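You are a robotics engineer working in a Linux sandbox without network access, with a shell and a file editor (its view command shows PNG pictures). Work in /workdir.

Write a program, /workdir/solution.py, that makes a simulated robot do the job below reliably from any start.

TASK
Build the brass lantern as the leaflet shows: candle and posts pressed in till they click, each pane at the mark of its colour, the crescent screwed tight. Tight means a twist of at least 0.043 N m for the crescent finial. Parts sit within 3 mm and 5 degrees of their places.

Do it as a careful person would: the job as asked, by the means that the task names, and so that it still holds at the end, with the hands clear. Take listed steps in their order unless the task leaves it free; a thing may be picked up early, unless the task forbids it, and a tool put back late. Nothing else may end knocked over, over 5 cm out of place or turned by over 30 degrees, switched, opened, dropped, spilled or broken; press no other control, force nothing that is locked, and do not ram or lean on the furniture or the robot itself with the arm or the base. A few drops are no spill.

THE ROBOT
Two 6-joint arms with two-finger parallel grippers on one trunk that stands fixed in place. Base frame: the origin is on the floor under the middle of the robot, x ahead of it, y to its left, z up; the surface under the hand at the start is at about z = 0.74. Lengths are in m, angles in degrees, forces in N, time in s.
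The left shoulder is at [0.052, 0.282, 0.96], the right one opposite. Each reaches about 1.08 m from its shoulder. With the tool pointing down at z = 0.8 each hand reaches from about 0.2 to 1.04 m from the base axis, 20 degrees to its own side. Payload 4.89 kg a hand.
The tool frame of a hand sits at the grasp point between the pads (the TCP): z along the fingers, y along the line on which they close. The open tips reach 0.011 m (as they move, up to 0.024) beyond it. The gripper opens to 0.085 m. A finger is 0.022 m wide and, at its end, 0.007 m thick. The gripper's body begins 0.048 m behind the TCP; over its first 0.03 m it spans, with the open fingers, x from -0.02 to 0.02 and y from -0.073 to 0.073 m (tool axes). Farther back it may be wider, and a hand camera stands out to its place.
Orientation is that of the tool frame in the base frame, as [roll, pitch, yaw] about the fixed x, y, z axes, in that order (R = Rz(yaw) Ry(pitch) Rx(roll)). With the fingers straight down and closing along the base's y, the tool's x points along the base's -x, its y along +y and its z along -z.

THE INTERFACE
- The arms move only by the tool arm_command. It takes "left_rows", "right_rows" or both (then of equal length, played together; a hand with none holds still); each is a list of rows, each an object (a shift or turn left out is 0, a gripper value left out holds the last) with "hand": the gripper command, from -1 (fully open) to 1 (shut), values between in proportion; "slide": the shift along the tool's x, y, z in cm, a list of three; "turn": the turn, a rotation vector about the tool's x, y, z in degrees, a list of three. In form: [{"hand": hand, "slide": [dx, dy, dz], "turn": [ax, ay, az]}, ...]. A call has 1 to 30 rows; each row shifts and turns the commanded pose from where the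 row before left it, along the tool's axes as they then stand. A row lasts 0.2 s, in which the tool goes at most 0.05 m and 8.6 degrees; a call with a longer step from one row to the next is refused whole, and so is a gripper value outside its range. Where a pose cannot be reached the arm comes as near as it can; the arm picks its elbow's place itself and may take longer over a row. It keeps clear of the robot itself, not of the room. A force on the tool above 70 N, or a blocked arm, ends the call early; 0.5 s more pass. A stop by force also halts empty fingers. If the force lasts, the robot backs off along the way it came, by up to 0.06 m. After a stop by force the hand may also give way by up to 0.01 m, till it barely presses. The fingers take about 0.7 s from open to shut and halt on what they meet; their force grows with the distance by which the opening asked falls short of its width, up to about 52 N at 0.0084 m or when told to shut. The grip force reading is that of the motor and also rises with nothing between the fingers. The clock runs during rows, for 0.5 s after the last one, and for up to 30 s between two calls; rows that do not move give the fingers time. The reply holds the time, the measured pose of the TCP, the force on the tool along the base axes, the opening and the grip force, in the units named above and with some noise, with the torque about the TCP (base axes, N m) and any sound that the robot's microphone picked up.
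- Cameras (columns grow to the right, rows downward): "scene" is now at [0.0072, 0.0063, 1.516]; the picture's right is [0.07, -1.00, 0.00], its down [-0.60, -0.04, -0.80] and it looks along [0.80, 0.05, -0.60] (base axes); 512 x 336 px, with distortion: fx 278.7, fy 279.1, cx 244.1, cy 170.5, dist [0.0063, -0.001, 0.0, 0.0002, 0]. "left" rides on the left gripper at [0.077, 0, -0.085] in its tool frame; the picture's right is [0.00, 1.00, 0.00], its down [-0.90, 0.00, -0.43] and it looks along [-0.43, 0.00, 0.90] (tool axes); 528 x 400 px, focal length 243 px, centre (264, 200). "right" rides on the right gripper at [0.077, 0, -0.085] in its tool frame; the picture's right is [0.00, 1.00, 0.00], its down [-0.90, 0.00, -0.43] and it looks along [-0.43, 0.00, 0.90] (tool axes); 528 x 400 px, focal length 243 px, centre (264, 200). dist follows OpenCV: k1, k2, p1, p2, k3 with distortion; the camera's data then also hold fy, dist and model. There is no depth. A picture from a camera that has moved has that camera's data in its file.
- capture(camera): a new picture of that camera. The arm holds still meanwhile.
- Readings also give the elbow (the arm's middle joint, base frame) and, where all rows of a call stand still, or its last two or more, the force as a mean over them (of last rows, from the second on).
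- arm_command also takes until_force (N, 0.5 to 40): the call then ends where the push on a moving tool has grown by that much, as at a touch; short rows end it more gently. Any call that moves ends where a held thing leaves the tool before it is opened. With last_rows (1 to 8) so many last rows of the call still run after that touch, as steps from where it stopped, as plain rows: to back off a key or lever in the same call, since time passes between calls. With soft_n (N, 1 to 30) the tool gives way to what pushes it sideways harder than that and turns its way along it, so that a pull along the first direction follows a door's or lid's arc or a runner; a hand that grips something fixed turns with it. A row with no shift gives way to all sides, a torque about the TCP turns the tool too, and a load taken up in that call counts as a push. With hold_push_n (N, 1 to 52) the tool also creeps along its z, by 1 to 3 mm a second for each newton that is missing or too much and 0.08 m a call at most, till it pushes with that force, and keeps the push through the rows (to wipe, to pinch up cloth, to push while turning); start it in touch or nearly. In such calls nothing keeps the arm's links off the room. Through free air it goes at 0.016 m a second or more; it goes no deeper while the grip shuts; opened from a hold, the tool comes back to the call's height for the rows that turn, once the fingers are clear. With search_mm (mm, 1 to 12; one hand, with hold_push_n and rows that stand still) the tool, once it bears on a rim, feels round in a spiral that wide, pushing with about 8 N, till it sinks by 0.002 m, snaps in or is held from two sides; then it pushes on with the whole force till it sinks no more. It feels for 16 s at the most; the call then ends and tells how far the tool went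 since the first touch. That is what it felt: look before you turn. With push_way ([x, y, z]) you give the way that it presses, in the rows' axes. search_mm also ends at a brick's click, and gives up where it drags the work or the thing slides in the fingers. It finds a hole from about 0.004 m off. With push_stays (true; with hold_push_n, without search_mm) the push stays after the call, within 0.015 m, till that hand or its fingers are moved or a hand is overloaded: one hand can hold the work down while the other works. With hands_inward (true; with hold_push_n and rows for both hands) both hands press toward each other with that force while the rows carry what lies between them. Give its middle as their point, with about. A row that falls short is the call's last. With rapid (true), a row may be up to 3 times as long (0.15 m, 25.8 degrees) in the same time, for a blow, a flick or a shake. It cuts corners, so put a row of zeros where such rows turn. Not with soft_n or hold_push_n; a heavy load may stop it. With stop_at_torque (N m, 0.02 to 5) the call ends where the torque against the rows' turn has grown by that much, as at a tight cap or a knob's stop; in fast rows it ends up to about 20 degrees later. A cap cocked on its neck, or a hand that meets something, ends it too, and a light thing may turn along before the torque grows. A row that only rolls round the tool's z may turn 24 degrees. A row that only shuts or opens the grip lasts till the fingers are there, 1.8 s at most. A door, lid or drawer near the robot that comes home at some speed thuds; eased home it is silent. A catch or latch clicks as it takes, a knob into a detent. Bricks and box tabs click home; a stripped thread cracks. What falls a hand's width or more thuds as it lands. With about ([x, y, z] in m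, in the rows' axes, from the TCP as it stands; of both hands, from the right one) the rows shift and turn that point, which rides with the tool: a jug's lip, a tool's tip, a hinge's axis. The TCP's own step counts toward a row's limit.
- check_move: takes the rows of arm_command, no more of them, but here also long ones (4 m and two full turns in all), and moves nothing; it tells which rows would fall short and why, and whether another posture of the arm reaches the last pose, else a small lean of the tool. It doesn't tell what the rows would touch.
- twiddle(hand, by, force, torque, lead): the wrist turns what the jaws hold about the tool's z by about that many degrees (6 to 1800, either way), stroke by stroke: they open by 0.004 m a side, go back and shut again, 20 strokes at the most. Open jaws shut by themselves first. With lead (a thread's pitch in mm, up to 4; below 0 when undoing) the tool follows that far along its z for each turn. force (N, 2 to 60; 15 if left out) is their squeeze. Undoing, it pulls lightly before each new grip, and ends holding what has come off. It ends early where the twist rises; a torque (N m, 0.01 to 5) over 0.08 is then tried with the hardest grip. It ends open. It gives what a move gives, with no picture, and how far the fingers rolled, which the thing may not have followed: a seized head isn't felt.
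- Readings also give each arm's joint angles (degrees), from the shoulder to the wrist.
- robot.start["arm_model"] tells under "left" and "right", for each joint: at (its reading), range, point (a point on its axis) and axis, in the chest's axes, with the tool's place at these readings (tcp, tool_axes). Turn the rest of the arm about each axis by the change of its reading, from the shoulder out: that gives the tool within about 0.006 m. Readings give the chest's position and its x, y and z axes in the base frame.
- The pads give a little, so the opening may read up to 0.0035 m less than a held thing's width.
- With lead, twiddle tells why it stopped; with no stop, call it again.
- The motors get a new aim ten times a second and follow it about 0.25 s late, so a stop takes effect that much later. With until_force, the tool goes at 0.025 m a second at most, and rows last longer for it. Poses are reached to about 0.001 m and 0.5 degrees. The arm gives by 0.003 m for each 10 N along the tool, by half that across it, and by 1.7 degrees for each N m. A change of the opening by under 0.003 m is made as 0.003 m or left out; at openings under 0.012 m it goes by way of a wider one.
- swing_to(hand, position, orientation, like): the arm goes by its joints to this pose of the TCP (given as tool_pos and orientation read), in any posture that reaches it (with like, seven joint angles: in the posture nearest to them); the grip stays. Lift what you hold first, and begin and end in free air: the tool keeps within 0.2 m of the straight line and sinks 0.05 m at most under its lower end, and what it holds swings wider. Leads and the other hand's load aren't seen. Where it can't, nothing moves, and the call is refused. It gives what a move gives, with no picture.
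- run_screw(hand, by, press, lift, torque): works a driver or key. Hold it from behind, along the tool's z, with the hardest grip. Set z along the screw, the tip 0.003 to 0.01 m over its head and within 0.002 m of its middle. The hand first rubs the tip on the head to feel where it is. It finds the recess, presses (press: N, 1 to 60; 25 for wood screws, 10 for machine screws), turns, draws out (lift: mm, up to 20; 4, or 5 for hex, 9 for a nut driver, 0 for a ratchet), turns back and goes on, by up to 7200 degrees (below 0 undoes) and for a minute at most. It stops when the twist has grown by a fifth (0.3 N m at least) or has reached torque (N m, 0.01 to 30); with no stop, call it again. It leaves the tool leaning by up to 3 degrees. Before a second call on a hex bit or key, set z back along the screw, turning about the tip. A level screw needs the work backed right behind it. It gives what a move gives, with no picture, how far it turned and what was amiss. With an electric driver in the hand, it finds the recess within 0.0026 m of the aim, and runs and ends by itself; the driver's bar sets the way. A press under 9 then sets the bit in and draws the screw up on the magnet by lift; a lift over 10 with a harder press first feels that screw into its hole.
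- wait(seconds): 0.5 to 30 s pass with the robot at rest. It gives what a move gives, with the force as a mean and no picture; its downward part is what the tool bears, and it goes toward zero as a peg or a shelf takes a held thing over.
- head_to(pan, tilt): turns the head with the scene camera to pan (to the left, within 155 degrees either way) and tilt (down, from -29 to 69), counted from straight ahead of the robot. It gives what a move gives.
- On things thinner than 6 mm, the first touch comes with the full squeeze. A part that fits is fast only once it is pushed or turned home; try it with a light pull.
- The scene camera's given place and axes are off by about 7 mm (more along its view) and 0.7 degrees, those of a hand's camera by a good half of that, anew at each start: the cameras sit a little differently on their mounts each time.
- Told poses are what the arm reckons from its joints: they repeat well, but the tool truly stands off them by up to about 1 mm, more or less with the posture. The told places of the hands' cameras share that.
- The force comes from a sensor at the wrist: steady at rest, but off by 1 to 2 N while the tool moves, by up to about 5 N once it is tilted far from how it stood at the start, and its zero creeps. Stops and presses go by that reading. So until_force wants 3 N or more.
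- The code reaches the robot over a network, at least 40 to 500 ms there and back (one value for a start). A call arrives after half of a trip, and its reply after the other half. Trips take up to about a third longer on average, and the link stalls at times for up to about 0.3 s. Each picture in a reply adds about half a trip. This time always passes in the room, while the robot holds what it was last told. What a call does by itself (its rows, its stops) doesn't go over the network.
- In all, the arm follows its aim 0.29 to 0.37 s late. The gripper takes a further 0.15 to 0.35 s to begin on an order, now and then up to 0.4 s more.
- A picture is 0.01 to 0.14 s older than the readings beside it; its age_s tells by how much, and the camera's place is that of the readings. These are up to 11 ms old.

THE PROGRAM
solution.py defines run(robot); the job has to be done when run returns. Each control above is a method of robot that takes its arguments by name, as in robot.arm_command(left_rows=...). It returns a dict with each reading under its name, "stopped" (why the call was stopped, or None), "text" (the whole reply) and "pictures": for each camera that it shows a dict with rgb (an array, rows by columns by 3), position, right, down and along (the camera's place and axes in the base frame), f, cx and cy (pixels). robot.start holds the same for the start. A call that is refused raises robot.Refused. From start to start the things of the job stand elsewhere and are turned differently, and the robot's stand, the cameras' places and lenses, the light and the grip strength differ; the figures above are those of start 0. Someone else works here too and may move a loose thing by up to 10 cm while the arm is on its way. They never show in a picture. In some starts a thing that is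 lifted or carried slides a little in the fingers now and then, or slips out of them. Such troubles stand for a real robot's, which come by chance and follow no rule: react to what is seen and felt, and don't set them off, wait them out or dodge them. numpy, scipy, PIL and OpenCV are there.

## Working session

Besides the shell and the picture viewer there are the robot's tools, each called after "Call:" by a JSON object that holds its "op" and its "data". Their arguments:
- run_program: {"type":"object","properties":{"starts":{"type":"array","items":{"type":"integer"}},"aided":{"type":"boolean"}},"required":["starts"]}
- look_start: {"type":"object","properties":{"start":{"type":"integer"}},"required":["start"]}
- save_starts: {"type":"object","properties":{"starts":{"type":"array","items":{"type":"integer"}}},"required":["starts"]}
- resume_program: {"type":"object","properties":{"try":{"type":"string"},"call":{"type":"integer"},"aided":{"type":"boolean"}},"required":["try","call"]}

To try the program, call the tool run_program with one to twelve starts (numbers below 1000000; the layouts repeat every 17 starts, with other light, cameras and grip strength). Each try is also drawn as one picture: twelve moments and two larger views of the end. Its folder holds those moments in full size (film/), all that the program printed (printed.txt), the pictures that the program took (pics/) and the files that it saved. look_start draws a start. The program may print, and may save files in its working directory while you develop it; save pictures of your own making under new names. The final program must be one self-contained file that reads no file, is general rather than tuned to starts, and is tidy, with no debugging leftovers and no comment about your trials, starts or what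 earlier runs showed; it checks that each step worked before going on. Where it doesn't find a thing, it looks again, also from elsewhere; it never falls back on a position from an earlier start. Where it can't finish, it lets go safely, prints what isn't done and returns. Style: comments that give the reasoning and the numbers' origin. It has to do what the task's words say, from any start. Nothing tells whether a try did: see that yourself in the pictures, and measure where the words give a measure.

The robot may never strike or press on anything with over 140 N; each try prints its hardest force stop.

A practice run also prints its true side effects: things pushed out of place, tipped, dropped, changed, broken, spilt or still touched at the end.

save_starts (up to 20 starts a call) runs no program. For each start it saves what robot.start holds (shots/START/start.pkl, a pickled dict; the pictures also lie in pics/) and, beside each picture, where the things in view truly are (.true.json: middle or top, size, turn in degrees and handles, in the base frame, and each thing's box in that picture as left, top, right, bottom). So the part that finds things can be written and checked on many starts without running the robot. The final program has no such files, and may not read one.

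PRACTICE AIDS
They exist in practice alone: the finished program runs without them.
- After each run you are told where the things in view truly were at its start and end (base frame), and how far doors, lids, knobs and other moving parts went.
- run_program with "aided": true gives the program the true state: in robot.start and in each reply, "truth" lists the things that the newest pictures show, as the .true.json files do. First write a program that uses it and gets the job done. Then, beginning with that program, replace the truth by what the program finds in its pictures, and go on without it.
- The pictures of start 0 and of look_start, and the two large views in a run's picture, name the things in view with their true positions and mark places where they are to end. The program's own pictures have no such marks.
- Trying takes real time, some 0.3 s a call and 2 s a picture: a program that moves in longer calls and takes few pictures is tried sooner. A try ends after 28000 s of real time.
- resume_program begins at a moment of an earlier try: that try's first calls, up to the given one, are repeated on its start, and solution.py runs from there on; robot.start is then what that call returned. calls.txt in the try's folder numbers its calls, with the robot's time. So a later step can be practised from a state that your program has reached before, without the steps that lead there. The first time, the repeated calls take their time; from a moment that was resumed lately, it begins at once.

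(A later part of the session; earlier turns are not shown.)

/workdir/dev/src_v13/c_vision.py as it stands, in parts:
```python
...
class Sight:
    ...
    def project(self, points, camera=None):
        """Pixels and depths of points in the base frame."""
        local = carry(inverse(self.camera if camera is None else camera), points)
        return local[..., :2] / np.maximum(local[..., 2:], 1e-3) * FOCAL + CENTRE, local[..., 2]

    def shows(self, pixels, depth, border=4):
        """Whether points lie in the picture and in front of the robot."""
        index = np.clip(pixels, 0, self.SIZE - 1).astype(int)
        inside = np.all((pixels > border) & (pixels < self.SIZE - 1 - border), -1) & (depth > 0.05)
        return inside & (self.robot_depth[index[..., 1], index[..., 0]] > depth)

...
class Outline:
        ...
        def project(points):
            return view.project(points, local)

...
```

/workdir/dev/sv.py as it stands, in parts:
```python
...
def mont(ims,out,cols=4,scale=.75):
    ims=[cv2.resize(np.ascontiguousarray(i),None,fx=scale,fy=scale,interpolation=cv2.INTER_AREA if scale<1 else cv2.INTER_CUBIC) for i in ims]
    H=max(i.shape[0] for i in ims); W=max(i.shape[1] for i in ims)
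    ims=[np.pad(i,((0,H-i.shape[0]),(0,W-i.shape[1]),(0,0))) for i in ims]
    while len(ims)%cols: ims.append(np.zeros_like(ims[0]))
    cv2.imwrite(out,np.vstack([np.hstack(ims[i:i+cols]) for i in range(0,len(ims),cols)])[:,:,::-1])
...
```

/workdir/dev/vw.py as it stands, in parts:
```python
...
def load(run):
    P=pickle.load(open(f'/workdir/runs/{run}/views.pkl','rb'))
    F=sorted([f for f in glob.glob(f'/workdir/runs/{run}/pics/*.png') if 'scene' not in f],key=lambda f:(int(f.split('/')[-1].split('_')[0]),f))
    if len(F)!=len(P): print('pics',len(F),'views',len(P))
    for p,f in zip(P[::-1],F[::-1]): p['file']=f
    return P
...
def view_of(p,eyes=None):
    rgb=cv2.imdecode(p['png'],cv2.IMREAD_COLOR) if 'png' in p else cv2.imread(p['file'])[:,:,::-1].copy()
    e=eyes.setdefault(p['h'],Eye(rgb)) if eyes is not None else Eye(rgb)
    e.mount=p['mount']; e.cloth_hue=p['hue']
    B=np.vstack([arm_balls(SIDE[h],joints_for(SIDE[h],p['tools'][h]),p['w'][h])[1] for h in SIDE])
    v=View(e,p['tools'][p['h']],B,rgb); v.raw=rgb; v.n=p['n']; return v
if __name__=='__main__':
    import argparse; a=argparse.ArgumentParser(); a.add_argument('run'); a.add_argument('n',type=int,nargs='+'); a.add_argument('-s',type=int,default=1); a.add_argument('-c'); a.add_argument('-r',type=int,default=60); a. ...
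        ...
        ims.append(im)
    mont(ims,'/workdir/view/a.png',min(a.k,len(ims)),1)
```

Call:
{"op": "run_program", "data": {"starts": [162,163,164,165,166,167,168,169], "aided": true}}

```text
start 162: the program ran to its end; ended at 1813 s after 887 calls; force stops 0; side effects: none; picture: runs/043_start162/film.png
truly, at the start (base frame, m): lantern base middle [0.855, -0.048, 0.754], turned -83.0 degrees; red pane middle [0.86, -0.206, 0.798], turned -115.0 degrees; green pane middle [0.864, -0.351, 0.798], turned -115.0 degrees; blue pane middle [0.833, -0.265, 0.798], turned -115.0 degrees; red pane middle [0.891, -0.292, 0.798], turned -115.0 degrees; green pane middle [0.806, -0.325, 0.798], turned -115.0 degrees; blue pane middle [0.918, -0.233, 0.798], turned -115.0 degrees; lantern crown middle [1.026, 0.109, 0.747], turned -93.0 degrees; lantern dome middle [1.019, -0.072, 0.781], turned -23.0 degrees; battery candle middle [0.754, 0.094, 0.758], turned 50.0 degrees; lantern post middle [0.853, 0.342, 0.806], turned -85.0 degrees; lantern post middle [0.858, 0.287, 0.806], turned -85.0 degrees; lantern post middle [0.863, 0.233, 0.806], turned -85.0 degrees; lantern post middle [0.909, 0.347, 0.806], turned -85.0 degrees; lantern post middle [0.914, 0.292, 0.806], turned -85.0 degrees; lantern post middle [0.919, 0.238, 0.806], turned -85.0 degrees
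truly, at the end (base frame, m): lantern base middle [0.702, -0.067, 0.754], turned -83.0 degrees; red pane middle [0.672, -0.027, 0.802], turned -142.0 degrees; green pane middle [0.752, -0.061, 0.802], turned -83.0 degrees; blue pane middle [0.723, -0.019, 0.802], turned 157.0 degrees; red pane middle [0.733, -0.106, 0.802], turned -143.0 degrees; green pane middle [0.653, -0.073, 0.802], turned 97.0 degrees; blue pane middle [0.684, -0.113, 0.802], turned -23.0 degrees; lantern crown middle [1.027, 0.109, 0.747], turned -93.0 degrees; lantern dome middle [1.019, -0.072, 0.781], turned -23.0 degrees; battery candle middle [0.702, -0.067, 0.784], turned -174.0 degrees; lantern post middle [0.656, -0.102, 0.811], turned 26.0 degrees; lantern post middle [0.71, -0.124, 0.811], turned -116.0 degrees; lantern post middle [0.649, -0.044, 0.811], turned 31.0 degrees; lantern post middle [0.756, -0.089, 0.811], turned -53.0 degrees; lantern post middle [0.695, -0.009, 0.811], turned -18.0 degrees; lantern post middle [0.749, -0.032, 0.811], turned 27.0 degrees
[121] Trying again: the post slipped out of the left hand.
[194] Trying again: the post slipped out of the left hand.
[264] Trying again: the post slipped out of the left hand.
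[380] ODD {'heard': 'thud'}
[381] Trying again: the post slipped out of the left hand.
[458] Trying again: the post slipped out of the left hand.
[529] Trying again: the pane slipped out of the right hand.
[630] Trying again: the pane slipped out of the right hand.
[752] Trying again: the pane didn't go in.
[782] Trying again: the pane slipped out of the right hand.
[806] Trying again: the pane had to be drawn into the open.
[866] Trying again: the pane didn't go in.

start 163: the program ran to its end; ended at 1662 s after 818 calls; force stops 0; side effects: none; picture: runs/043_start163/film.png
truly, at the start (base frame, m): lantern base middle [0.844, -0.032, 0.754], turned 177.0 degrees; red pane middle [0.862, -0.18, 0.798], turned -89.0 degrees; green pane middle [0.929, -0.309, 0.798], turned -89.0 degrees; blue pane middle [0.863, -0.245, 0.798], turned -89.0 degrees; red pane middle [0.927, -0.244, 0.798], turned -89.0 degrees; green pane middle [0.865, -0.31, 0.798], turned -89.0 degrees; blue pane middle [0.926, -0.179, 0.798], turned -89.0 degrees; lantern crown middle [1.009, 0.162, 0.747], turned -78.0 degrees; lantern dome middle [1.027, -0.048, 0.781], turned -63.0 degrees; battery candle middle [0.873, 0.121, 0.758], turned 109.0 degrees; lantern post middle [0.814, 0.361, 0.806], turned -90.0 degrees; lantern post middle [0.815, 0.306, 0.806], turned -90.0 degrees; lantern post middle [0.815, 0.251, 0.806], turned -90.0 degrees; lantern post middle [0.87, 0.362, 0.806], turned -90.0 degrees; lantern post middle [0.871, 0.307, 0.806], turned -90.0 degrees; lantern post middle [0.871, 0.252, 0.806], turned -90.0 degrees
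truly, at the end (base frame, m): lantern base middle [0.629, -0.103, 0.754], turned 175.0 degrees; red pane middle [0.584, -0.125, 0.802], turned -65.0 degrees; green pane middle [0.625, -0.152, 0.802], turned 175.0 degrees; blue pane middle [0.59, -0.075, 0.802], turned -125.0 degrees; red pane middle [0.675, -0.082, 0.802], turned -65.0 degrees; green pane middle [0.633, -0.053, 0.802], turned 175.0 degrees; blue pane middle [0.671, -0.131, 0.802], turned 55.0 degrees; lantern crown middle [1.009, 0.162, 0.747], turned -78.0 degrees; lantern dome middle [1.027, -0.048, 0.781], turned -63.0 degrees; battery candle middle [0.629, -0.103, 0.784], turned 116.0 degrees; lantern post middle [0.596, -0.151, 0.811], turned 176.0 degrees; lantern post middle [0.654, -0.156, 0.811], turned -155.0 degrees; lantern post middle [0.571, -0.098, 0.811], turned 38.0 degrees; lantern post middle [0.687, -0.108, 0.811], turned 147.0 degrees; lantern post middle [0.604, -0.051, 0.811], turned -67.0 degrees; lantern post middle [0.662, -0.056, 0.811], turned -93.0 degrees
[201] Trying again: the post slipped out of the left hand.
[279] Trying again: the post slipped out of the left hand.
[409] Trying again: the pane slipped out of the right hand.
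[480] Trying again: the pane slipped out of the right hand.
[551] Trying again: the pane slipped out of the right hand.
[621] Trying again: the pane slipped out of the right hand.
[722] Trying again: the pane slipped out of the right hand.

start 164: the program ran to its end; ended at 2048 s after 985 calls; force stops 0; side effects: none; picture: runs/043_start164/film.png
truly, at the start (base frame, m): lantern base middle [0.769, 0.04, 0.754], turned -56.0 degrees; red pane middle [0.825, -0.126, 0.798], turned -87.0 degrees; green pane middle [0.896, -0.252, 0.798], turned -87.0 degrees; blue pane middle [0.829, -0.191, 0.798], turned -87.0 degrees; red pane middle [0.893, -0.187, 0.798], turned -87.0 degrees; green pane middle [0.832, -0.256, 0.798], turned -87.0 degrees; blue pane middle [0.889, -0.123, 0.798], turned -87.0 degrees; lantern crown middle [0.997, 0.251, 0.747], turned -89.0 degrees; lantern dome middle [1.012, -0.125, 0.781], turned 151.0 degrees; battery candle middle [0.865, 0.242, 0.758], turned 94.0 degrees; lantern post middle [0.837, 0.451, 0.806], turned -99.0 degrees; lantern post middle [0.828, 0.396, 0.806], turned -99.0 degrees; lantern post middle [0.819, 0.342, 0.806], turned -99.0 degrees; lantern post middle [0.892, 0.442, 0.806], turned -99.0 degrees; lantern post middle [0.883, 0.387, 0.806], turned -99.0 degrees; lantern post middle [0.875, 0.333, 0.806], turned -99.0 degrees
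truly, at the end (base frame, m): lantern base middle [0.724, 0.081, 0.754], turned -57.0 degrees; red pane middle [0.679, 0.102, 0.802], turned -117.0 degrees; green pane middle [0.84, -0.256, 0.768], turned -86.0 degrees; blue pane middle [0.721, 0.131, 0.802], turned -177.0 degrees; red pane middle [0.769, 0.058, 0.802], turned -117.0 degrees; green pane middle [0.765, 0.109, 0.802], turned -57.0 degrees; blue pane middle [0.728, 0.031, 0.802], turned 4.0 degrees; lantern crown middle [0.997, 0.251, 0.747], turned -89.0 degrees; lantern dome middle [1.012, -0.125, 0.781], turned 151.0 degrees; battery candle middle [0.724, 0.081, 0.784], turned 122.0 degrees; lantern post middle [0.666, 0.077, 0.811], turned -143.0 degrees; lantern post middle [0.756, 0.032, 0.811], turned 45.0 degrees; lantern post middle [0.698, 0.029, 0.811], turned -117.0 degrees; lantern post middle [0.75, 0.133, 0.811], turned 50.0 degrees; lantern post middle [0.692, 0.129, 0.811], turned -80.0 degrees; lantern post middle [0.782, 0.084, 0.811], turned -103.0 degrees
[161] Trying again: the post slipped out of the left hand.
[239] Trying again: the post slipped out of the left hand.
[279] Trying again: the post slipped out of the right hand.
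[307] Trying again: the post slipped out of the right hand.
[384] Trying again: the post slipped out of the left hand.
[462] Trying again: the post slipped out of the left hand.
[544] Trying again: the post slipped out of the left hand.
[619] Trying again: the pane slipped out of the right hand.
[725] Trying again: the pane slipped out of the right hand.
[743] BOXED the pane is boxed in
[780] Trying again: the pane slipped out of the right hand.
[920] FAILED pane the pane can't be found
[926] Trying again: the pane had to be drawn into the open.

start 165: the program ran to its end; ended at 2142 s after 986 calls; force stops 0; side effects: none; picture: runs/043_start165/film.png
truly, at the start (base frame, m): lantern base middle [0.885, -0.02, 0.754], turned -90.0 degrees; red pane middle [0.846, -0.174, 0.798], turned -109.0 degrees; green pane middle [0.865, -0.318, 0.798], turned -109.0 degrees; blue pane middle [0.825, -0.236, 0.798], turned -109.0 degrees; red pane middle [0.886, -0.256, 0.798], turned -109.0 degrees; green pane middle [0.804, -0.297, 0.798], turned -109.0 degrees; blue pane middle [0.907, -0.195, 0.798], turned -109.0 degrees; lantern crown middle [1.013, 0.113, 0.747], turned -93.0 degrees; lantern dome middle [1.027, -0.194, 0.781], turned 3.0 degrees; battery candle middle [0.756, 0.118, 0.758], turned -16.0 degrees; lantern post middle [0.907, 0.364, 0.806], turned -100.0 degrees; lantern post middle [0.898, 0.31, 0.806], turned -100.0 degrees; lantern post middle [0.888, 0.256, 0.806], turned -100.0 degrees; lantern post middle [0.962, 0.354, 0.806], turned -100.0 degrees; lantern post middle [0.953, 0.3, 0.806], turned -100.0 degrees; lantern post middle [0.943, 0.246, 0.806], turned -100.0 degrees
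truly, at the end (base frame, m): lantern base middle [0.639, -0.129, 0.754], turned -91.0 degrees; red pane middle [0.615, -0.085, 0.802], turned -151.0 degrees; green pane middle [0.689, -0.13, 0.802], turned 89.0 degrees; blue pane middle [0.613, -0.172, 0.802], turned -31.0 degrees; red pane middle [0.664, -0.172, 0.802], turned -151.0 degrees; green pane middle [0.589, -0.129, 0.802], turned -91.0 degrees; blue pane middle [0.665, -0.086, 0.802], turned -31.0 degrees; lantern crown middle [1.013, 0.113, 0.747], turned -93.0 degrees; lantern dome middle [1.027, -0.194, 0.781], turned 3.0 degrees; battery candle middle [0.639, -0.129, 0.784], turned 89.0 degrees; lantern post middle [0.589, -0.099, 0.811], turned -36.0 degrees; lantern post middle [0.638, -0.187, 0.811], turned -121.0 degrees; lantern post middle [0.589, -0.157, 0.811], turned -91.0 degrees; lantern post middle [1.098, 0.332, 0.746], turned 178.0 degrees; lantern post middle [0.64, -0.071, 0.811], turned -31.0 degrees; lantern post middle [0.689, -0.159, 0.811], turned -91.0 degrees
[191] Trying again: the post slipped out of the left hand.
[301] Trying again: the post slipped out of the left hand.
[375] Trying again: the post slipped out of the left hand.
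[390] Trying again: the post had to be drawn into the open.
[401] Trying again: the post had to be drawn into the open.
[410] Trying again: the post had to be drawn into the open.
[421] Trying again: the post had to be drawn into the open.
[430] Trying again: the post had to be drawn into the open.
[441] Trying again: the post had to be drawn into the open.
[450] Trying again: the post had to be drawn into the open.
[461] Trying again: the post had to be drawn into the open.
[470] Trying again: the post had to be drawn into the open.
[481] Trying again: the post had to be drawn into the open.
[490] Trying again: the post had to be drawn into the open.
[499] Trying again: the post had to be drawn into the open.
[508] FAILED post the post had to be drawn into the open
[546] Trying again: the pane slipped out of the right hand.
[646] Trying again: the pane slipped out of the right hand.
[679] Trying again: the pane isn't where it was.
[793] BOXED the pane is boxed in
[832] Trying again: the pane slipped out of the right hand.
[858] Trying again: the pane had to be drawn into the open.
[925] Trying again: the pane had to be drawn into the open.

start 166: the program ran to its end; ended at 2306 s after 1174 calls; force stops 0; side effects: none; picture: runs/043_start166/film.png
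truly, at the start (base frame, m): lantern base middle [0.857, 0.011, 0.754], turned -86.0 degrees; red pane middle [0.794, -0.228, 0.798], turned -77.0 degrees; green pane middle [0.885, -0.34, 0.798], turned -77.0 degrees; blue pane middle [0.808, -0.291, 0.798], turned -77.0 degrees; red pane middle [0.871, -0.277, 0.798], turned -77.0 degrees; green pane middle [0.823, -0.355, 0.798], turned -77.0 degrees; blue pane middle [0.857, -0.214, 0.798], turned -77.0 degrees; lantern crown middle [0.989, 0.194, 0.747], turned -81.0 degrees; lantern dome middle [0.994, -0.138, 0.781], turned 94.0 degrees; battery candle middle [0.692, 0.068, 0.758], turned 28.0 degrees; lantern post middle [0.79, 0.374, 0.806], turned -98.0 degrees; lantern post middle [0.782, 0.32, 0.806], turned -98.0 degrees; lantern post middle [0.774, 0.265, 0.806], turned -98.0 degrees; lantern post middle [0.846, 0.366, 0.806], turned -98.0 degrees; lantern post middle [0.838, 0.312, 0.806], turned -98.0 degrees; lantern post middle [0.83, 0.257, 0.806], turned -98.0 degrees
truly, at the end (base frame, m): lantern base middle [0.723, 0.018, 0.754], turned -87.0 degrees; red pane middle [0.697, 0.061, 0.802], turned -146.0 degrees; green pane middle [0.774, 0.02, 0.802], turned -87.0 degrees; blue pane middle [0.746, 0.063, 0.802], turned -27.0 degrees; red pane middle [0.751, -0.024, 0.802], turned 34.0 degrees; green pane middle [0.673, 0.015, 0.802], turned 93.0 degrees; blue pane middle [0.7, -0.026, 0.802], turned -27.0 degrees; lantern crown middle [0.989, 0.194, 0.747], turned -81.0 degrees; lantern dome middle [0.994, -0.138, 0.781], turned 94.0 degrees; battery candle middle [0.723, 0.018, 0.784], turned 131.0 degrees; lantern post middle [0.775, -0.008, 0.811], turned 114.0 degrees; lantern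 post middle [0.675, -0.013, 0.811], turned 137.0 degrees; lantern post middle [0.727, -0.039, 0.811], turned -118.0 degrees; lantern post middle [0.72, 0.076, 0.811], turned 117.0 degrees; lantern post middle [0.772, 0.05, 0.811], turned -147.0 degrees; lantern post middle [0.673, 0.044, 0.81], turned -72.0 degrees
[205] Trying again: the post slipped out of the left hand.
[284] Trying again: the post slipped out of the left hand.
[359] Trying again: the post slipped out of the left hand.
[459] Trying again: the post didn't click.
[484] Trying again: the post didn't click.
[511] Trying again: the post didn't click.
[536] Trying again: the post didn't click.
[561] Trying again: the post didn't click.
[586] Trying again: the post didn't click.
[613] Trying again: the post didn't click.
[640] Trying again: the post didn't click.
[666] Trying again: the post didn't click.
[692] Trying again: the post didn't click.
[718] Trying again: the post didn't click.
[745] Trying again: the post didn't click.
[771] FAILED post the post didn't click
[814] Trying again: the post slipped out of the left hand.
[943] Trying again: the pane slipped out of the right hand.
[1013] Trying again: the pane slipped out of the right hand.
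[1089] Trying again: the pane slipped out of the right hand.

start 167: the program ran to its end; ended at 2454 s after 1103 calls; force stops 0; side effects: none; picture: runs/043_start167/film.png
truly, at the start (base frame, m): lantern base middle [0.863, -0.06, 0.754], turned -94.0 degrees; red pane middle [0.719, -0.314, 0.798], turned -73.0 degrees; green pane middle [0.819, -0.419, 0.798], turned -73.0 degrees; blue pane middle [0.739, -0.376, 0.798], turned -73.0 degrees; red pane middle [0.8, -0.357, 0.798], turned -73.0 degrees; green pane middle [0.758, -0.438, 0.798], turned -73.0 degrees; blue pane middle [0.78, -0.295, 0.798], turned -73.0 degrees; lantern crown middle [0.998, 0.132, 0.747], turned -98.0 degrees; lantern dome middle [1.01, -0.309, 0.781], turned 148.0 degrees; battery candle middle [0.736, 0.021, 0.758], turned -174.0 degrees; lantern post middle [0.828, 0.277, 0.806], turned -118.0 degrees; lantern post middle [0.802, 0.229, 0.806], turned -118.0 degrees; lantern post middle [0.776, 0.18, 0.806], turned -118.0 degrees; lantern post middle [0.878, 0.251, 0.806], turned -118.0 degrees; lantern post middle [0.852, 0.202, 0.806], turned -118.0 degrees; lantern post middle [0.826, 0.154, 0.806], turned -118.0 degrees
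truly, at the end (base frame, m): lantern base middle [0.702, -0.109, 0.754], turned -95.0 degrees; red pane middle [0.682, -0.063, 0.802], turned 25.0 degrees; green pane middle [0.753, -0.113, 0.802], turned -95.0 degrees; blue pane middle [0.731, -0.067, 0.802], turned -35.0 degrees; red pane middle [0.724, -0.154, 0.802], turned -155.0 degrees; green pane middle [0.653, -0.105, 0.802], turned 85.0 degrees; blue pane middle [0.675, -0.15, 0.802], turned 145.0 degrees; lantern crown middle [0.998, 0.132, 0.747], turned -98.0 degrees; lantern dome middle [1.01, -0.309, 0.781], turned 148.0 degrees; battery candle middle [0.702, -0.109, 0.784], turned 114.0 degrees; lantern post middle [0.655, -0.076, 0.811], turned -29.0 degrees; lantern post middle [0.65, -0.134, 0.811], turned -177.0 degrees; lantern post middle [0.698, -0.166, 0.811], turned -110.0 degrees; lantern post middle [0.707, -0.051, 0.811], turned 131.0 degrees; lantern post middle [0.755, -0.084, 0.811], turned -144.0 degrees; lantern post middle [0.75, -0.142, 0.811], turned -143.0 degrees
[150] Trying again: the post slipped out of the left hand.
[226] Trying again: the post slipped out of the left hand.
[290] Trying again: the post slipped out of the left hand.
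[366] Trying again: the post slipped out of the left hand.
[440] Trying again: the post slipped out of the left hand.
[561] Trying again: the post slipped out of the left hand.
[636] Trying again: the pane slipped out of the right hand.
[742] Trying again: the pane slipped out of the right hand.
[814] Trying again: the pane slipped out of the right hand.
[886] Trying again: the pane slipped out of the right hand.
[955] BOXED the pane is boxed in
[1019] Trying again: the pane had to be drawn into the open.
[1043] Trying again: the pane had to be drawn into the open.

start 168: the program ran to its end; ended at 2483 s after 1052 calls; force stops 0; side effects: none; picture: runs/043_start168/film.png
truly, at the start (base frame, m): lantern base middle [0.752, -0.037, 0.754], turned 85.0 degrees; red pane middle [0.706, -0.225, 0.798], turned -58.0 degrees; green pane middle [0.828, -0.302, 0.798], turned -58.0 degrees; blue pane middle [0.74, -0.281, 0.798], turned -58.0 degrees; red pane middle [0.794, -0.247, 0.798], turned -58.0 degrees; green pane middle [0.774, -0.336, 0.798], turned -58.0 degrees; blue pane middle [0.76, -0.192, 0.798], turned -58.0 degrees; lantern crown middle [0.956, 0.071, 0.747], turned 174.0 degrees; lantern dome middle [0.938, -0.264, 0.781], turned -99.0 degrees; battery candle middle [0.716, 0.123, 0.758], turned 101.0 degrees; lantern post middle [0.763, 0.35, 0.806], turned -120.0 degrees; lantern post middle [0.736, 0.302, 0.806], turned -120.0 degrees; lantern post middle [0.709, 0.254, 0.806], turned -120.0 degrees; lantern post middle [0.812, 0.322, 0.806], turned -120.0 degrees; lantern post middle [0.785, 0.274, 0.806], turned -120.0 degrees; lantern post middle [0.757, 0.226, 0.806], turned -120.0 degrees
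truly, at the end (base frame, m): lantern base middle [0.701, -0.025, 0.754], turned 84.0 degrees; red pane middle [0.682, 0.022, 0.802], turned -156.0 degrees; green pane middle [0.751, -0.03, 0.802], turned -96.0 degrees; blue pane middle [0.73, 0.016, 0.802], turned 144.0 degrees; red pane middle [0.722, -0.071, 0.802], turned -156.0 degrees; green pane middle [0.651, -0.019, 0.802], turned -97.0 degrees; blue pane middle [0.672, -0.065, 0.802], turned -36.0 degrees; lantern crown middle [0.956, 0.071, 0.747], turned 174.0 degrees; lantern dome middle [0.938, -0.264, 0.781], turned -99.0 degrees; battery candle middle [0.701, -0.025, 0.784], turned 112.0 degrees; lantern post middle [0.654, 0.01, 0.811], turned -140.0 degrees; lantern post middle [0.648, -0.048, 0.811], turned -59.0 degrees; lantern post middle [0.694, -0.082, 0.811], turned -147.0 degrees; lantern post middle [0.707, 0.033, 0.811], turned -56.0 degrees; lantern post middle [0.754, -0.002, 0.811], turned -175.0 degrees; lantern post middle [0.748, -0.059, 0.811], turned -146.0 degrees
[126] Trying again: the post slipped out of the left hand.
[202] Trying again: the post slipped out of the left hand.
[278] Trying again: the post slipped out of the left hand.
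[356] Trying again: the post slipped out of the left hand.
[389] Trying again: the post had to be moved to where it can be gripped well.
[498] Trying again: the post slipped out of the left hand.
[537] Trying again: the post slipped out of the right hand.
[614] Trying again: the pane slipped out of the right hand.
[705] Trying again: the pane didn't go in.
[737] Trying again: the pane slipped out of the right hand.
[835] Trying again: the pane slipped out of the right hand.
[875] ODD {'heard': 'thud'}
[875] Trying again: the pane slipped out of the left hand.
[965] Trying again: the pane didn't go in.

start 169: the program ran to its end; ended at 3001 s after 1297 calls; force stops 0; side effects: none; picture: runs/043_start169/film.png
truly, at the start (base frame, m): lantern base middle [0.767, 0.018, 0.754], turned 7.0 degrees; red pane middle [0.884, -0.129, 0.798], turned -89.0 degrees; green pane middle [0.95, -0.258, 0.798], turned -89.0 degrees; blue pane middle [0.885, -0.194, 0.798], turned -89.0 degrees; red pane middle [0.949, -0.193, 0.798], turned -89.0 degrees; green pane middle [0.886, -0.259, 0.798], turned -89.0 degrees; blue pane middle [0.948, -0.128, 0.798], turned -89.0 degrees; lantern crown middle [1.007, 0.234, 0.747], turned -89.0 degrees; lantern dome middle [0.973, -0.01, 0.781], turned 157.0 degrees; battery candle middle [0.846, 0.148, 0.758], turned 111.0 degrees; lantern post middle [0.749, 0.437, 0.806], turned -83.0 degrees; lantern post middle [0.756, 0.382, 0.806], turned -83.0 degrees; lantern post middle [0.763, 0.328, 0.806], turned -83.0 degrees; lantern post middle [0.805, 0.444, 0.806], turned -83.0 degrees; lantern post middle [0.812, 0.389, 0.806], turned -83.0 degrees; lantern post middle [0.819, 0.335, 0.806], turned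 -83.0 degrees
truly, at the end (base frame, m): lantern base middle [0.702, -0.003, 0.754], turned 3.0 degrees; red pane middle [0.661, -0.031, 0.802], turned -56.0 degrees; green pane middle [0.706, -0.053, 0.802], turned 3.0 degrees; blue pane middle [0.658, 0.02, 0.802], turned -116.0 degrees; red pane middle [0.744, 0.025, 0.802], turned -57.0 degrees; green pane middle [0.699, 0.047, 0.802], turned 3.0 degrees; blue pane middle [0.748, -0.025, 0.802], turned -116.0 degrees; lantern crown middle [1.007, 0.234, 0.747], turned -89.0 degrees; lantern dome middle [0.973, -0.01, 0.781], turned 157.0 degrees; battery candle middle [0.702, -0.003, 0.784], turned 93.0 degrees; lantern post middle [0.676, -0.055, 0.811], turned -116.0 degrees; lantern post middle [0.734, -0.052, 0.811], turned 54.0 degrees; lantern post middle [0.644, -0.007, 0.811], turned -48.0 degrees; lantern post middle [0.76, 0.0, 0.811], turned -56.0 degrees; lantern post middle [0.67, 0.045, 0.811], turned -104.0 degrees; lantern post middle [0.728, 0.049, 0.811], turned -87.0 degrees
[29] Trying again: the base isn't where it was.
[173] Trying again: the post slipped out of the left hand.
[249] Trying again: the post slipped out of the left hand.
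[483] Trying again: the pane slipped out of the right hand.
[554] Trying again: the pane slipped out of the right hand.
[627] Trying again: the pane slipped out of the right hand.
[686] BOXED the pane is boxed in
[696] Trying again: the pane slipped out of the right hand.
[809] Trying again: the grip missed the pane.
[941] Trying again: the grip missed the pane.
[1073] Trying again: the grip missed the pane.
[1148] Trying again: the pane had to be drawn into the open.
[1217] Trying again: the pane had to be drawn into the open.
[1277] Trying again: the pane didn't go in.
```

```bash
cd /workdir; grep -c DROP runs/043_*/log.txt | tr '\n' ' '; echo; awk -F'[][ ]' '$2>=355 && $2<=490' runs/043_start166/log.txt | cut -c1-420
```

```text
runs/043_start162/log.txt:8 runs/043_start163/log.txt:7 runs/043_start164/log.txt:8 runs/043_start165/log.txt:6 runs/043_start166/log.txt:7 runs/043_start167/log.txt:10 runs/043_start168/log.txt:7 runs/043_start169/log.txt:6 
[357 679s] pick post left tilt 0 w 12.7 [] F [-0.9 -0.7 -1. ]
[357 679s] DROP post at 1 of 14 (0.05 of 0.29 m) [797.3 222.8 792.9]
[359 685s] Trying again: the post slipped out of the left hand.
[370 705s] search post [785.2 187.8 746.8] [(204, 0.82), (211, 0.77), (189, 0.77), (137, 0.05), (150, 0.07), (159, 0.13), (149, 0.07), (22, 0.1)]
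[370 705s] choose post  [785.5 188.4 746.8] axis [0.49, 0.87, -0.0] [(203, 0.83), (201, 0.8), (61, 0.11), (45, 0.12), (34, 0.15), (47, 0.19), (83, 0.12), (69, 0.14)] truth (array([ -6.5, -12.4,  -0.8]), 90)
[378 719s] choose post  [785.2 186.8 746.8] axis [0.49, 0.87, -0.0] [(460, 0.49), (442, 0.48)] truth (array([ -6.2, -10.8,  -0.8]), 90)
[386 734s] pick post left tilt 0 w 12.4 [] F [-1.  -1.1 -0.7]
[391 754s]  measure True rough [  6.3   0.2 -12.2   0.1  -3.9   0.4] base [ 0.  0. -0.] 127/0.40 127/0.39 119/0.40 106/0.54 142/0.36 123/0.39 143/0.35 123/0.37 140/0.32 109/0.50 [] truth (array([-0.1,  2.3,  0.4]), 135)
[395 761s]  close post True [(29.3, [-2.2, 0.0, 0.7]), (29.3, [-1.6, -0.2, 1.0]), (12.4, [-2.2, 1.6, 3.1])]
[403 790s]  measure True rough [-0.   0.   0.4 -0.5 -0.2  0.9] base [ 1.9 -0.7 -0.1] 55/0.71 56/0.69 50/0.68 59/0.48 51/0.55 60/0.72 63/0.27 71/0.61 28/0.08 124/0.19 [('base', 603, 0.69)] truth (array([ 0.2, -0. , -1.7]), 179)
[407 797s]  measure True fine [-0.1  0.4  0.1  0.   0.3 -0. ] base [-0.3  0.2  0.2] 53/0.75 [('base', 679, 0.69)] truth (array([-0.3, -0.8, -2.1]), 179)
[428 831s]  press (np.True_, False) start [ 0.  -0.3] (0.7 -0.1 1.1|-0 -1 5) (0.8 -0.0 1.1|-1 -1 9) (1.0 0.1 1.1|-2 -2 12) (0.8 0.2 1.1|-1 -2 16) (0.8 -0.0 1.1|0 -0 18) (1.0 -0.0 1.1|-0 -0 21) (1.1 -0.2 1.0|-1 -1 26) (1.2 -0.1 1.1|-2 -2 29) (1.2 0.1 -0.1|-0 -1 30) (1.1 -0.1 -1.1|0 1 30) (1.3 -0.0 -3.1|-1 -2 32) (1.4 -0.0 -4.7|-1 0 32) (1.5 -0.1 -5.7|-1 1 32) (1.6 0.1 -7.6|-1 0 33) (1.4 -0.1 -9.2|-1 1 34) (1.3 -0.0 -1
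[455 876s]  press (np.True_, False) start 0 (0.2 0.0 1.9|0 -0 2) (0.4 0.0 1.0|0 -0 4) (0.0 0.0 -0.0|0 -1 6) (0.4 0.1 -0.1|0 -1 9) (0.1 0.1 -0.2|0 -1 11) (0.4 0.1 -0.3|-0 -1 14) (0.5 0.4 -0.3|-0 -1 18) (0.8 0.1 -0.5|-1 -1 22) (1.2 -0.2 -0.5|-1 -1 24) (1.7 0.0 -0.3|-1 -2 28) (1.6 -0.1 -0.3|-1 -2 31) (1.7 -0.1 -0.4|-1 -2 35) (1.9 -0.1 -0.4|-1 -2 37) (2.6 -0.4 -0.4|-1 -2 40) (1.6 -0.4 -0.2|-2 -1 44) (1.2 -0.4 -0.3|-2 -1 
[459 884s] Trying again: the post didn't click.
[480 917s]  press (np.True_, False) start 0 (0.9 0.2 0.2|-0 -0 6) (0.8 0.2 0.1|-0 -1 10) (1.0 0.6 -0.0|-0 -1 14) (1.2 0.2 -0.0|-1 -1 16) (1.0 0.5 -0.1|-0 -1 20) (1.7 0.3 -0.3|-1 -1 24) (1.4 0.2 -0.3|-1 -1 27) (1.1 0.1 -0.4|-2 -1 30) (1.2 0.2 -0.4|-2 -2 33) (1.0 0.3 -0.4|-1 -2 37) (1.0 0.3 -0.4|-1 -2 40) (1.5 0.2 -0.5|-2 -2 44) (1.2 -0.2 -0.5|-3 -2 46) (0.6 -0.5 -0.6|-2 -2 49) (0.1 -0.9 -0.4|2 2 24)
[484 924s] Trying again: the post didn't click.
```

```bash
cd /workdir; awk -F'[][ ]' '$2>=720 && $2<=925' runs/043_start164/log.txt | grep -v "measure\|press\|check" | cut -c1-300; echo; awk -F'[][ ]' '$2>=372 && $2<=412' runs/043_start165/log.txt | cut -c1-260
```

```text
[723 1530s] pick pane right tilt 0 w 4.4 [] F [ 0.1  1.  -0.7]
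[723 1530s] DROP pane at 1 of 26 (0.02 of 0.36 m) [ 874.1 -128.9  794.5]
[725 1536s] Trying again: the pane slipped out of the right hand.
[735 1552s] search pane NOT FOUND [(165, 0.01), (160, 0.12), (185, 0.08), (183, 0.05), (91, 0.04)]
[735 1552s] choose pane  [ 828.1 -126.3  773.2] axis [0.98, 0.03, -0.19] [(119, 0.27), (119, 0.26), (95, 0.36), (89, 0.4), (162, 0.34), (161, 0.33), (200, 0.53), (179, 0.5), (137, 0.54), (149, 0.48)] truth (array([ 3.9, -0.7, -5.2]), 90)
[743 1570s] choose pane  [ 832.5 -124.9  766.1] axis [1.0, 0.05, -0.07] [(374, 0.64), (370, 0.63)] truth (array([-0.5, -2.1,  1.9]), 90)
[743 1570s] BOXED the pane is boxed in
[751 1588s] pick pane right tilt 0 w 4.4 [] F [-0.4  0.8 -0.6]
[777 1643s] pick pane right tilt 0 w 4.4 [] F [-0.1  0.6 -0.2]
[778 1646s] DROP pane at 1 of 23 (0.04 of 0.49 m) [ 860.9 -242.6  794.9]
[780 1653s] Trying again: the pane slipped out of the right hand.
[790 1669s] search pane NOT FOUND [(158, 0.05), (148, 0.05), (165, 0.01), (167, 0.14), (163, 0.04), (147, 0.01), (27, 0.01)]
[790 1669s] choose pane NOT FOUND [ 836.3 -245.   771.7] axis [0.85, 0.28, -0.45] [(182, 0.24), (175, 0.22), (89, 0.34), (92, 0.37), (115, 0.31), (112, 0.32), (117, 0.39), (113, 0.36)] truth (array([  3.7, -11. ,  -3.7]), 90)
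[796 1681s] search pane NOT FOUND [(286, 0.05), (237, 0.04), (275, 0.01), (283, 0.14), (286, 0.05), (270, 0.02), (27, 0.01)]
[796 1681s] choose pane NOT FOUND [ 834.7 -244.4  774.2] axis [-0.87, -0.3, 0.39] [(238, 0.37), (258, 0.4), (191, 0.34), (199, 0.32), (196, 0.31), (221, 0.29), (170, 0.3), (166, 0.31), (135, 0.4), (132, 0.39)] truth (array([  5.3, -11.6,  -6.2]), 90)
[822 1722s] search pane NOT FOUND [(321, 0.14), (289, 0.02), (246, 0.04), (248, 0.04), (224, 0.21), (259, 0.04), (239, 0.01), (107, 0.04)]
[822 1722s] choose pane NOT FOUND [ 868.2 -254.6  767. ] axis [1.0, 0.06, -0.01] [(339, 0.2), (343, 0.2), (590, 0.39), (556, 0.4), (538, 0.38), (542, 0.39), (212, 0.34), (188, 0.36)] truth (array([-28.2,  -1.4,   1. ]), 90)
[828 1738s] search pane NOT FOUND [(289, 0.03), (273, 0.02), (284, 0.01), (277, 0.15), (293, 0.05), (292, 0.01), (107, 0.04)]
[828 1738s] choose pane  [ 869.1 -254.5  764.8] axis [1.0, 0.06, -0.04] [(497, 0.46), (476, 0.44), (307, 0.35), (304, 0.35), (310, 0.34), (260, 0.36), (404, 0.35), (453, 0.36)] truth (array([-29.1,  -1.5,   3.2]), 90)
[836 1758s] choose pane NOT FOUND [ 867.9 -253.8  766.1] axis [1.0, 0.07, -0.02] [(574, 0.43), (555, 0.43)] truth (array([-27.9,  -2.2,   1.9]), 90)
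[882 1830s] search pane NOT FOUND [(380, 0.18), (341, 0.02), (343, 0.04), (372, 0.02), (271, 0.18), (306, 0.04), (282, 0.04), (86, 0.06)]
[882 1830s] choose pane NOT FOUND [ 867.5 -255.1  766.2] axis [1.0, 0.07, 0.02] [(339, 0.29), (342, 0.29), (382, 0.36), (349, 0.33), (164, 0.37), (163, 0.39)] truth (array([-27.5,  -0.9,   1.8]), 90)
[888 1848s] search pane NOT FOUND [(347, 0.03), (305, 0.03), (419, 0.01), (283, 0.13), (323, 0.05), (299, 0.05), (86, 0.06)]
[888 1848s] choose pane NOT FOUND [ 869.2 -254.8  765. ] axis [1.0, 0.05, -0.03] [(495, 0.44), (315, 0.41), (270, 0.4), (264, 0.4), (296, 0.36), (287, 0.37)] truth (array([-29.2,  -1.2,   3. ]), 90)
[914 1894s] search pane NOT FOUND [(319, 0.12), (288, 0.03), (258, 0.04), (236, 0.04), (216, 0.2), (249, 0.03), (237, 0.01), (108, 0.05)]
[914 1894s] choose pane NOT FOUND [ 868.7 -254.3  766.7] axis [1.0, 0.06, -0.03] [(331, 0.19), (343, 0.17), (536, 0.43), (368, 0.43), (260, 0.27), (242, 0.28)] truth (array([-28.7,  -1.7,   1.3]), 90)
[920 1910s] search pane NOT FOUND [(293, 0.03), (275, 0.03), (281, 0.01), (275, 0.12), (287, 0.05), (294, 0.01), (108, 0.05)]
[920 1910s] choose pane NOT FOUND [ 868.6 -255.   766. ] axis [1.0, 0.06, -0.04] [(505, 0.43), (457, 0.42), (324, 0.35), (393, 0.32), (166, 0.35), (170, 0.34)] truth (array([-28.6,  -1. ,   2. ]), 90)
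[920 1910s] FAILED pane the pane can't be found

[372 746s] pick post left tilt 12 w 12.8 [] F [ 0.2  0.  -0.7]
[373 750s] DROP post at 2 of 20 (0.08 of 0.49 m) [947.5 280.7 794.9]
[375 757s] Trying again: the post slipped out of the left hand.
[385 774s] search post [1090.9  248.9  746.8] [(194, 0.86), (192, 0.73), (192, 0.62), (137, 0.08), (158, 0.08), (163, 0.06), (151, 0.06), (156, 0.06), (140, 0.07), (0, 0.0)]
[385 774s] choose post  [1090.5  248.9  746.8] axis [-0.04, -1.0, 0.0] [(193, 0.87), (195, 0.86), (76, 0.11), (70, 0.15), (75, 0.15), (77, 0.14), (81, 0.19), (78, 0.21), (46, 0.49), (68, 0.43)] truth (array([-0.5,  0.1, -0.8]), 90)
[385 774s] choose post  [1091.1  251.9  746.8] axis [0.02, 1.0, -0.0] [(192, 0.86), (197, 0.85)] truth (array([-1.1, -2.9, -0.8]), 90)
[390 791s] Trying again: the post had to be drawn into the open.
[396 803s] search post [1092.7  307.8  746.8] [(127, 0.88), (133, 0.93), (136, 0.62), (125, 0.63), (97, 0.04), (106, 0.06), (128, 0.06), (147, 0.05), (109, 0.05), (84, 0.03), (0, 0.0)]
[396 803s] choose post  [1092.9  309.7  746.8] axis [-0.0, 1.0, -0.0] [(133, 0.94), (140, 0.88), (29, 0.0), (22, 0.6), (17, 0.29), (16, 0.2), (32, 0.0), (34, 0.02)] truth (array([-0.9, -1.7, -0.8]), 90)
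[396 803s] choose post  [1092.5  310.2  747.2] axis [-0.0, 1.0, 0.05] [(141, 0.9), (133, 0.94)] truth (array([-0.5, -2.2, -1.2]), 90)
[401 818s] Trying again: the post had to be drawn into the open.
[405 827s] search post [1092.1  270.   746.8] [(59, 0.85), (62, 0.94), (63, 0.6), (61, 0.64), (44, 0.09), (51, 0.06), (49, 0.04), (71, 0.04), (50, 0.07), (36, 0.1), (0, 0.0)]
[405 827s] choose post  [1091.6  270.1  746.8] axis [-0.06, -1.0, -0.0] [(62, 0.93), (62, 0.9), (17, 0.01), (16, 0.01), (15, 0.01), (16, 0.01), (15, 0.02), (15, 0.02), (16, 0.01), (15, 0.01)] truth (array([ 0.4, -0.1, -0.8]), 90)
[405 827s] choose post  [1091.4  270.2  747.5] axis [-0.08, -1.0, 0.05] [(61, 0.92), (62, 0.89)] truth (array([ 0.6, -0.2, -1.5]), 90)
[410 841s] Trying again: the post had to be drawn into the open.
```

```bash
cd /workdir/dev; export OMP_NUM_THREADS=1 OPENBLAS_NUM_THREADS=1; cat > crop.py <<'E'
from vw import *
def crops(run,lo,hi,c,r=55,k=3,most=4):
    ims=[]
    for p in load(run):
        if lo<=p['n']<=hi:
            v=view_of(p); px,d=v.project(np.array([c]))
            if v.shows(px,d)[0] and d[0]<.55:
                q=px[0].round().astype(int); R=int(r*.33/max(d[0],.17))
                pad=np.pad(v.raw,((R,R),(R,R),(0,0)))[q[1]:q[1]+2*R,q[0]:q[0]+2*R]
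                im=cv2.resize(pad,(2*r*k,2*r*k),interpolation=cv2.INTER_CUBIC)[::-1,::-1].copy()
                cv2.putText(im,'%d %.2f'%(p['n'],d[0]),(5,20),0,.6,(255,255,255),2); ims.append(im)
    return (ims+[np.zeros_like(ims[0])]*most)[:most]
if __name__=='__main__':
    ims=crops('043_start166',371,378,(.779,.176,.747))+crops('043_start164',782,790,(.84,-.256,.768))+crops('043_start164',829,836,(.84,-.256,.768))+crops('043_start165',377,386,(1.09,.249,.747),r=55)
    mont(ims,'/workdir/view/a.png',4,1)
E
python crop.py
```

```text
(no output)
```

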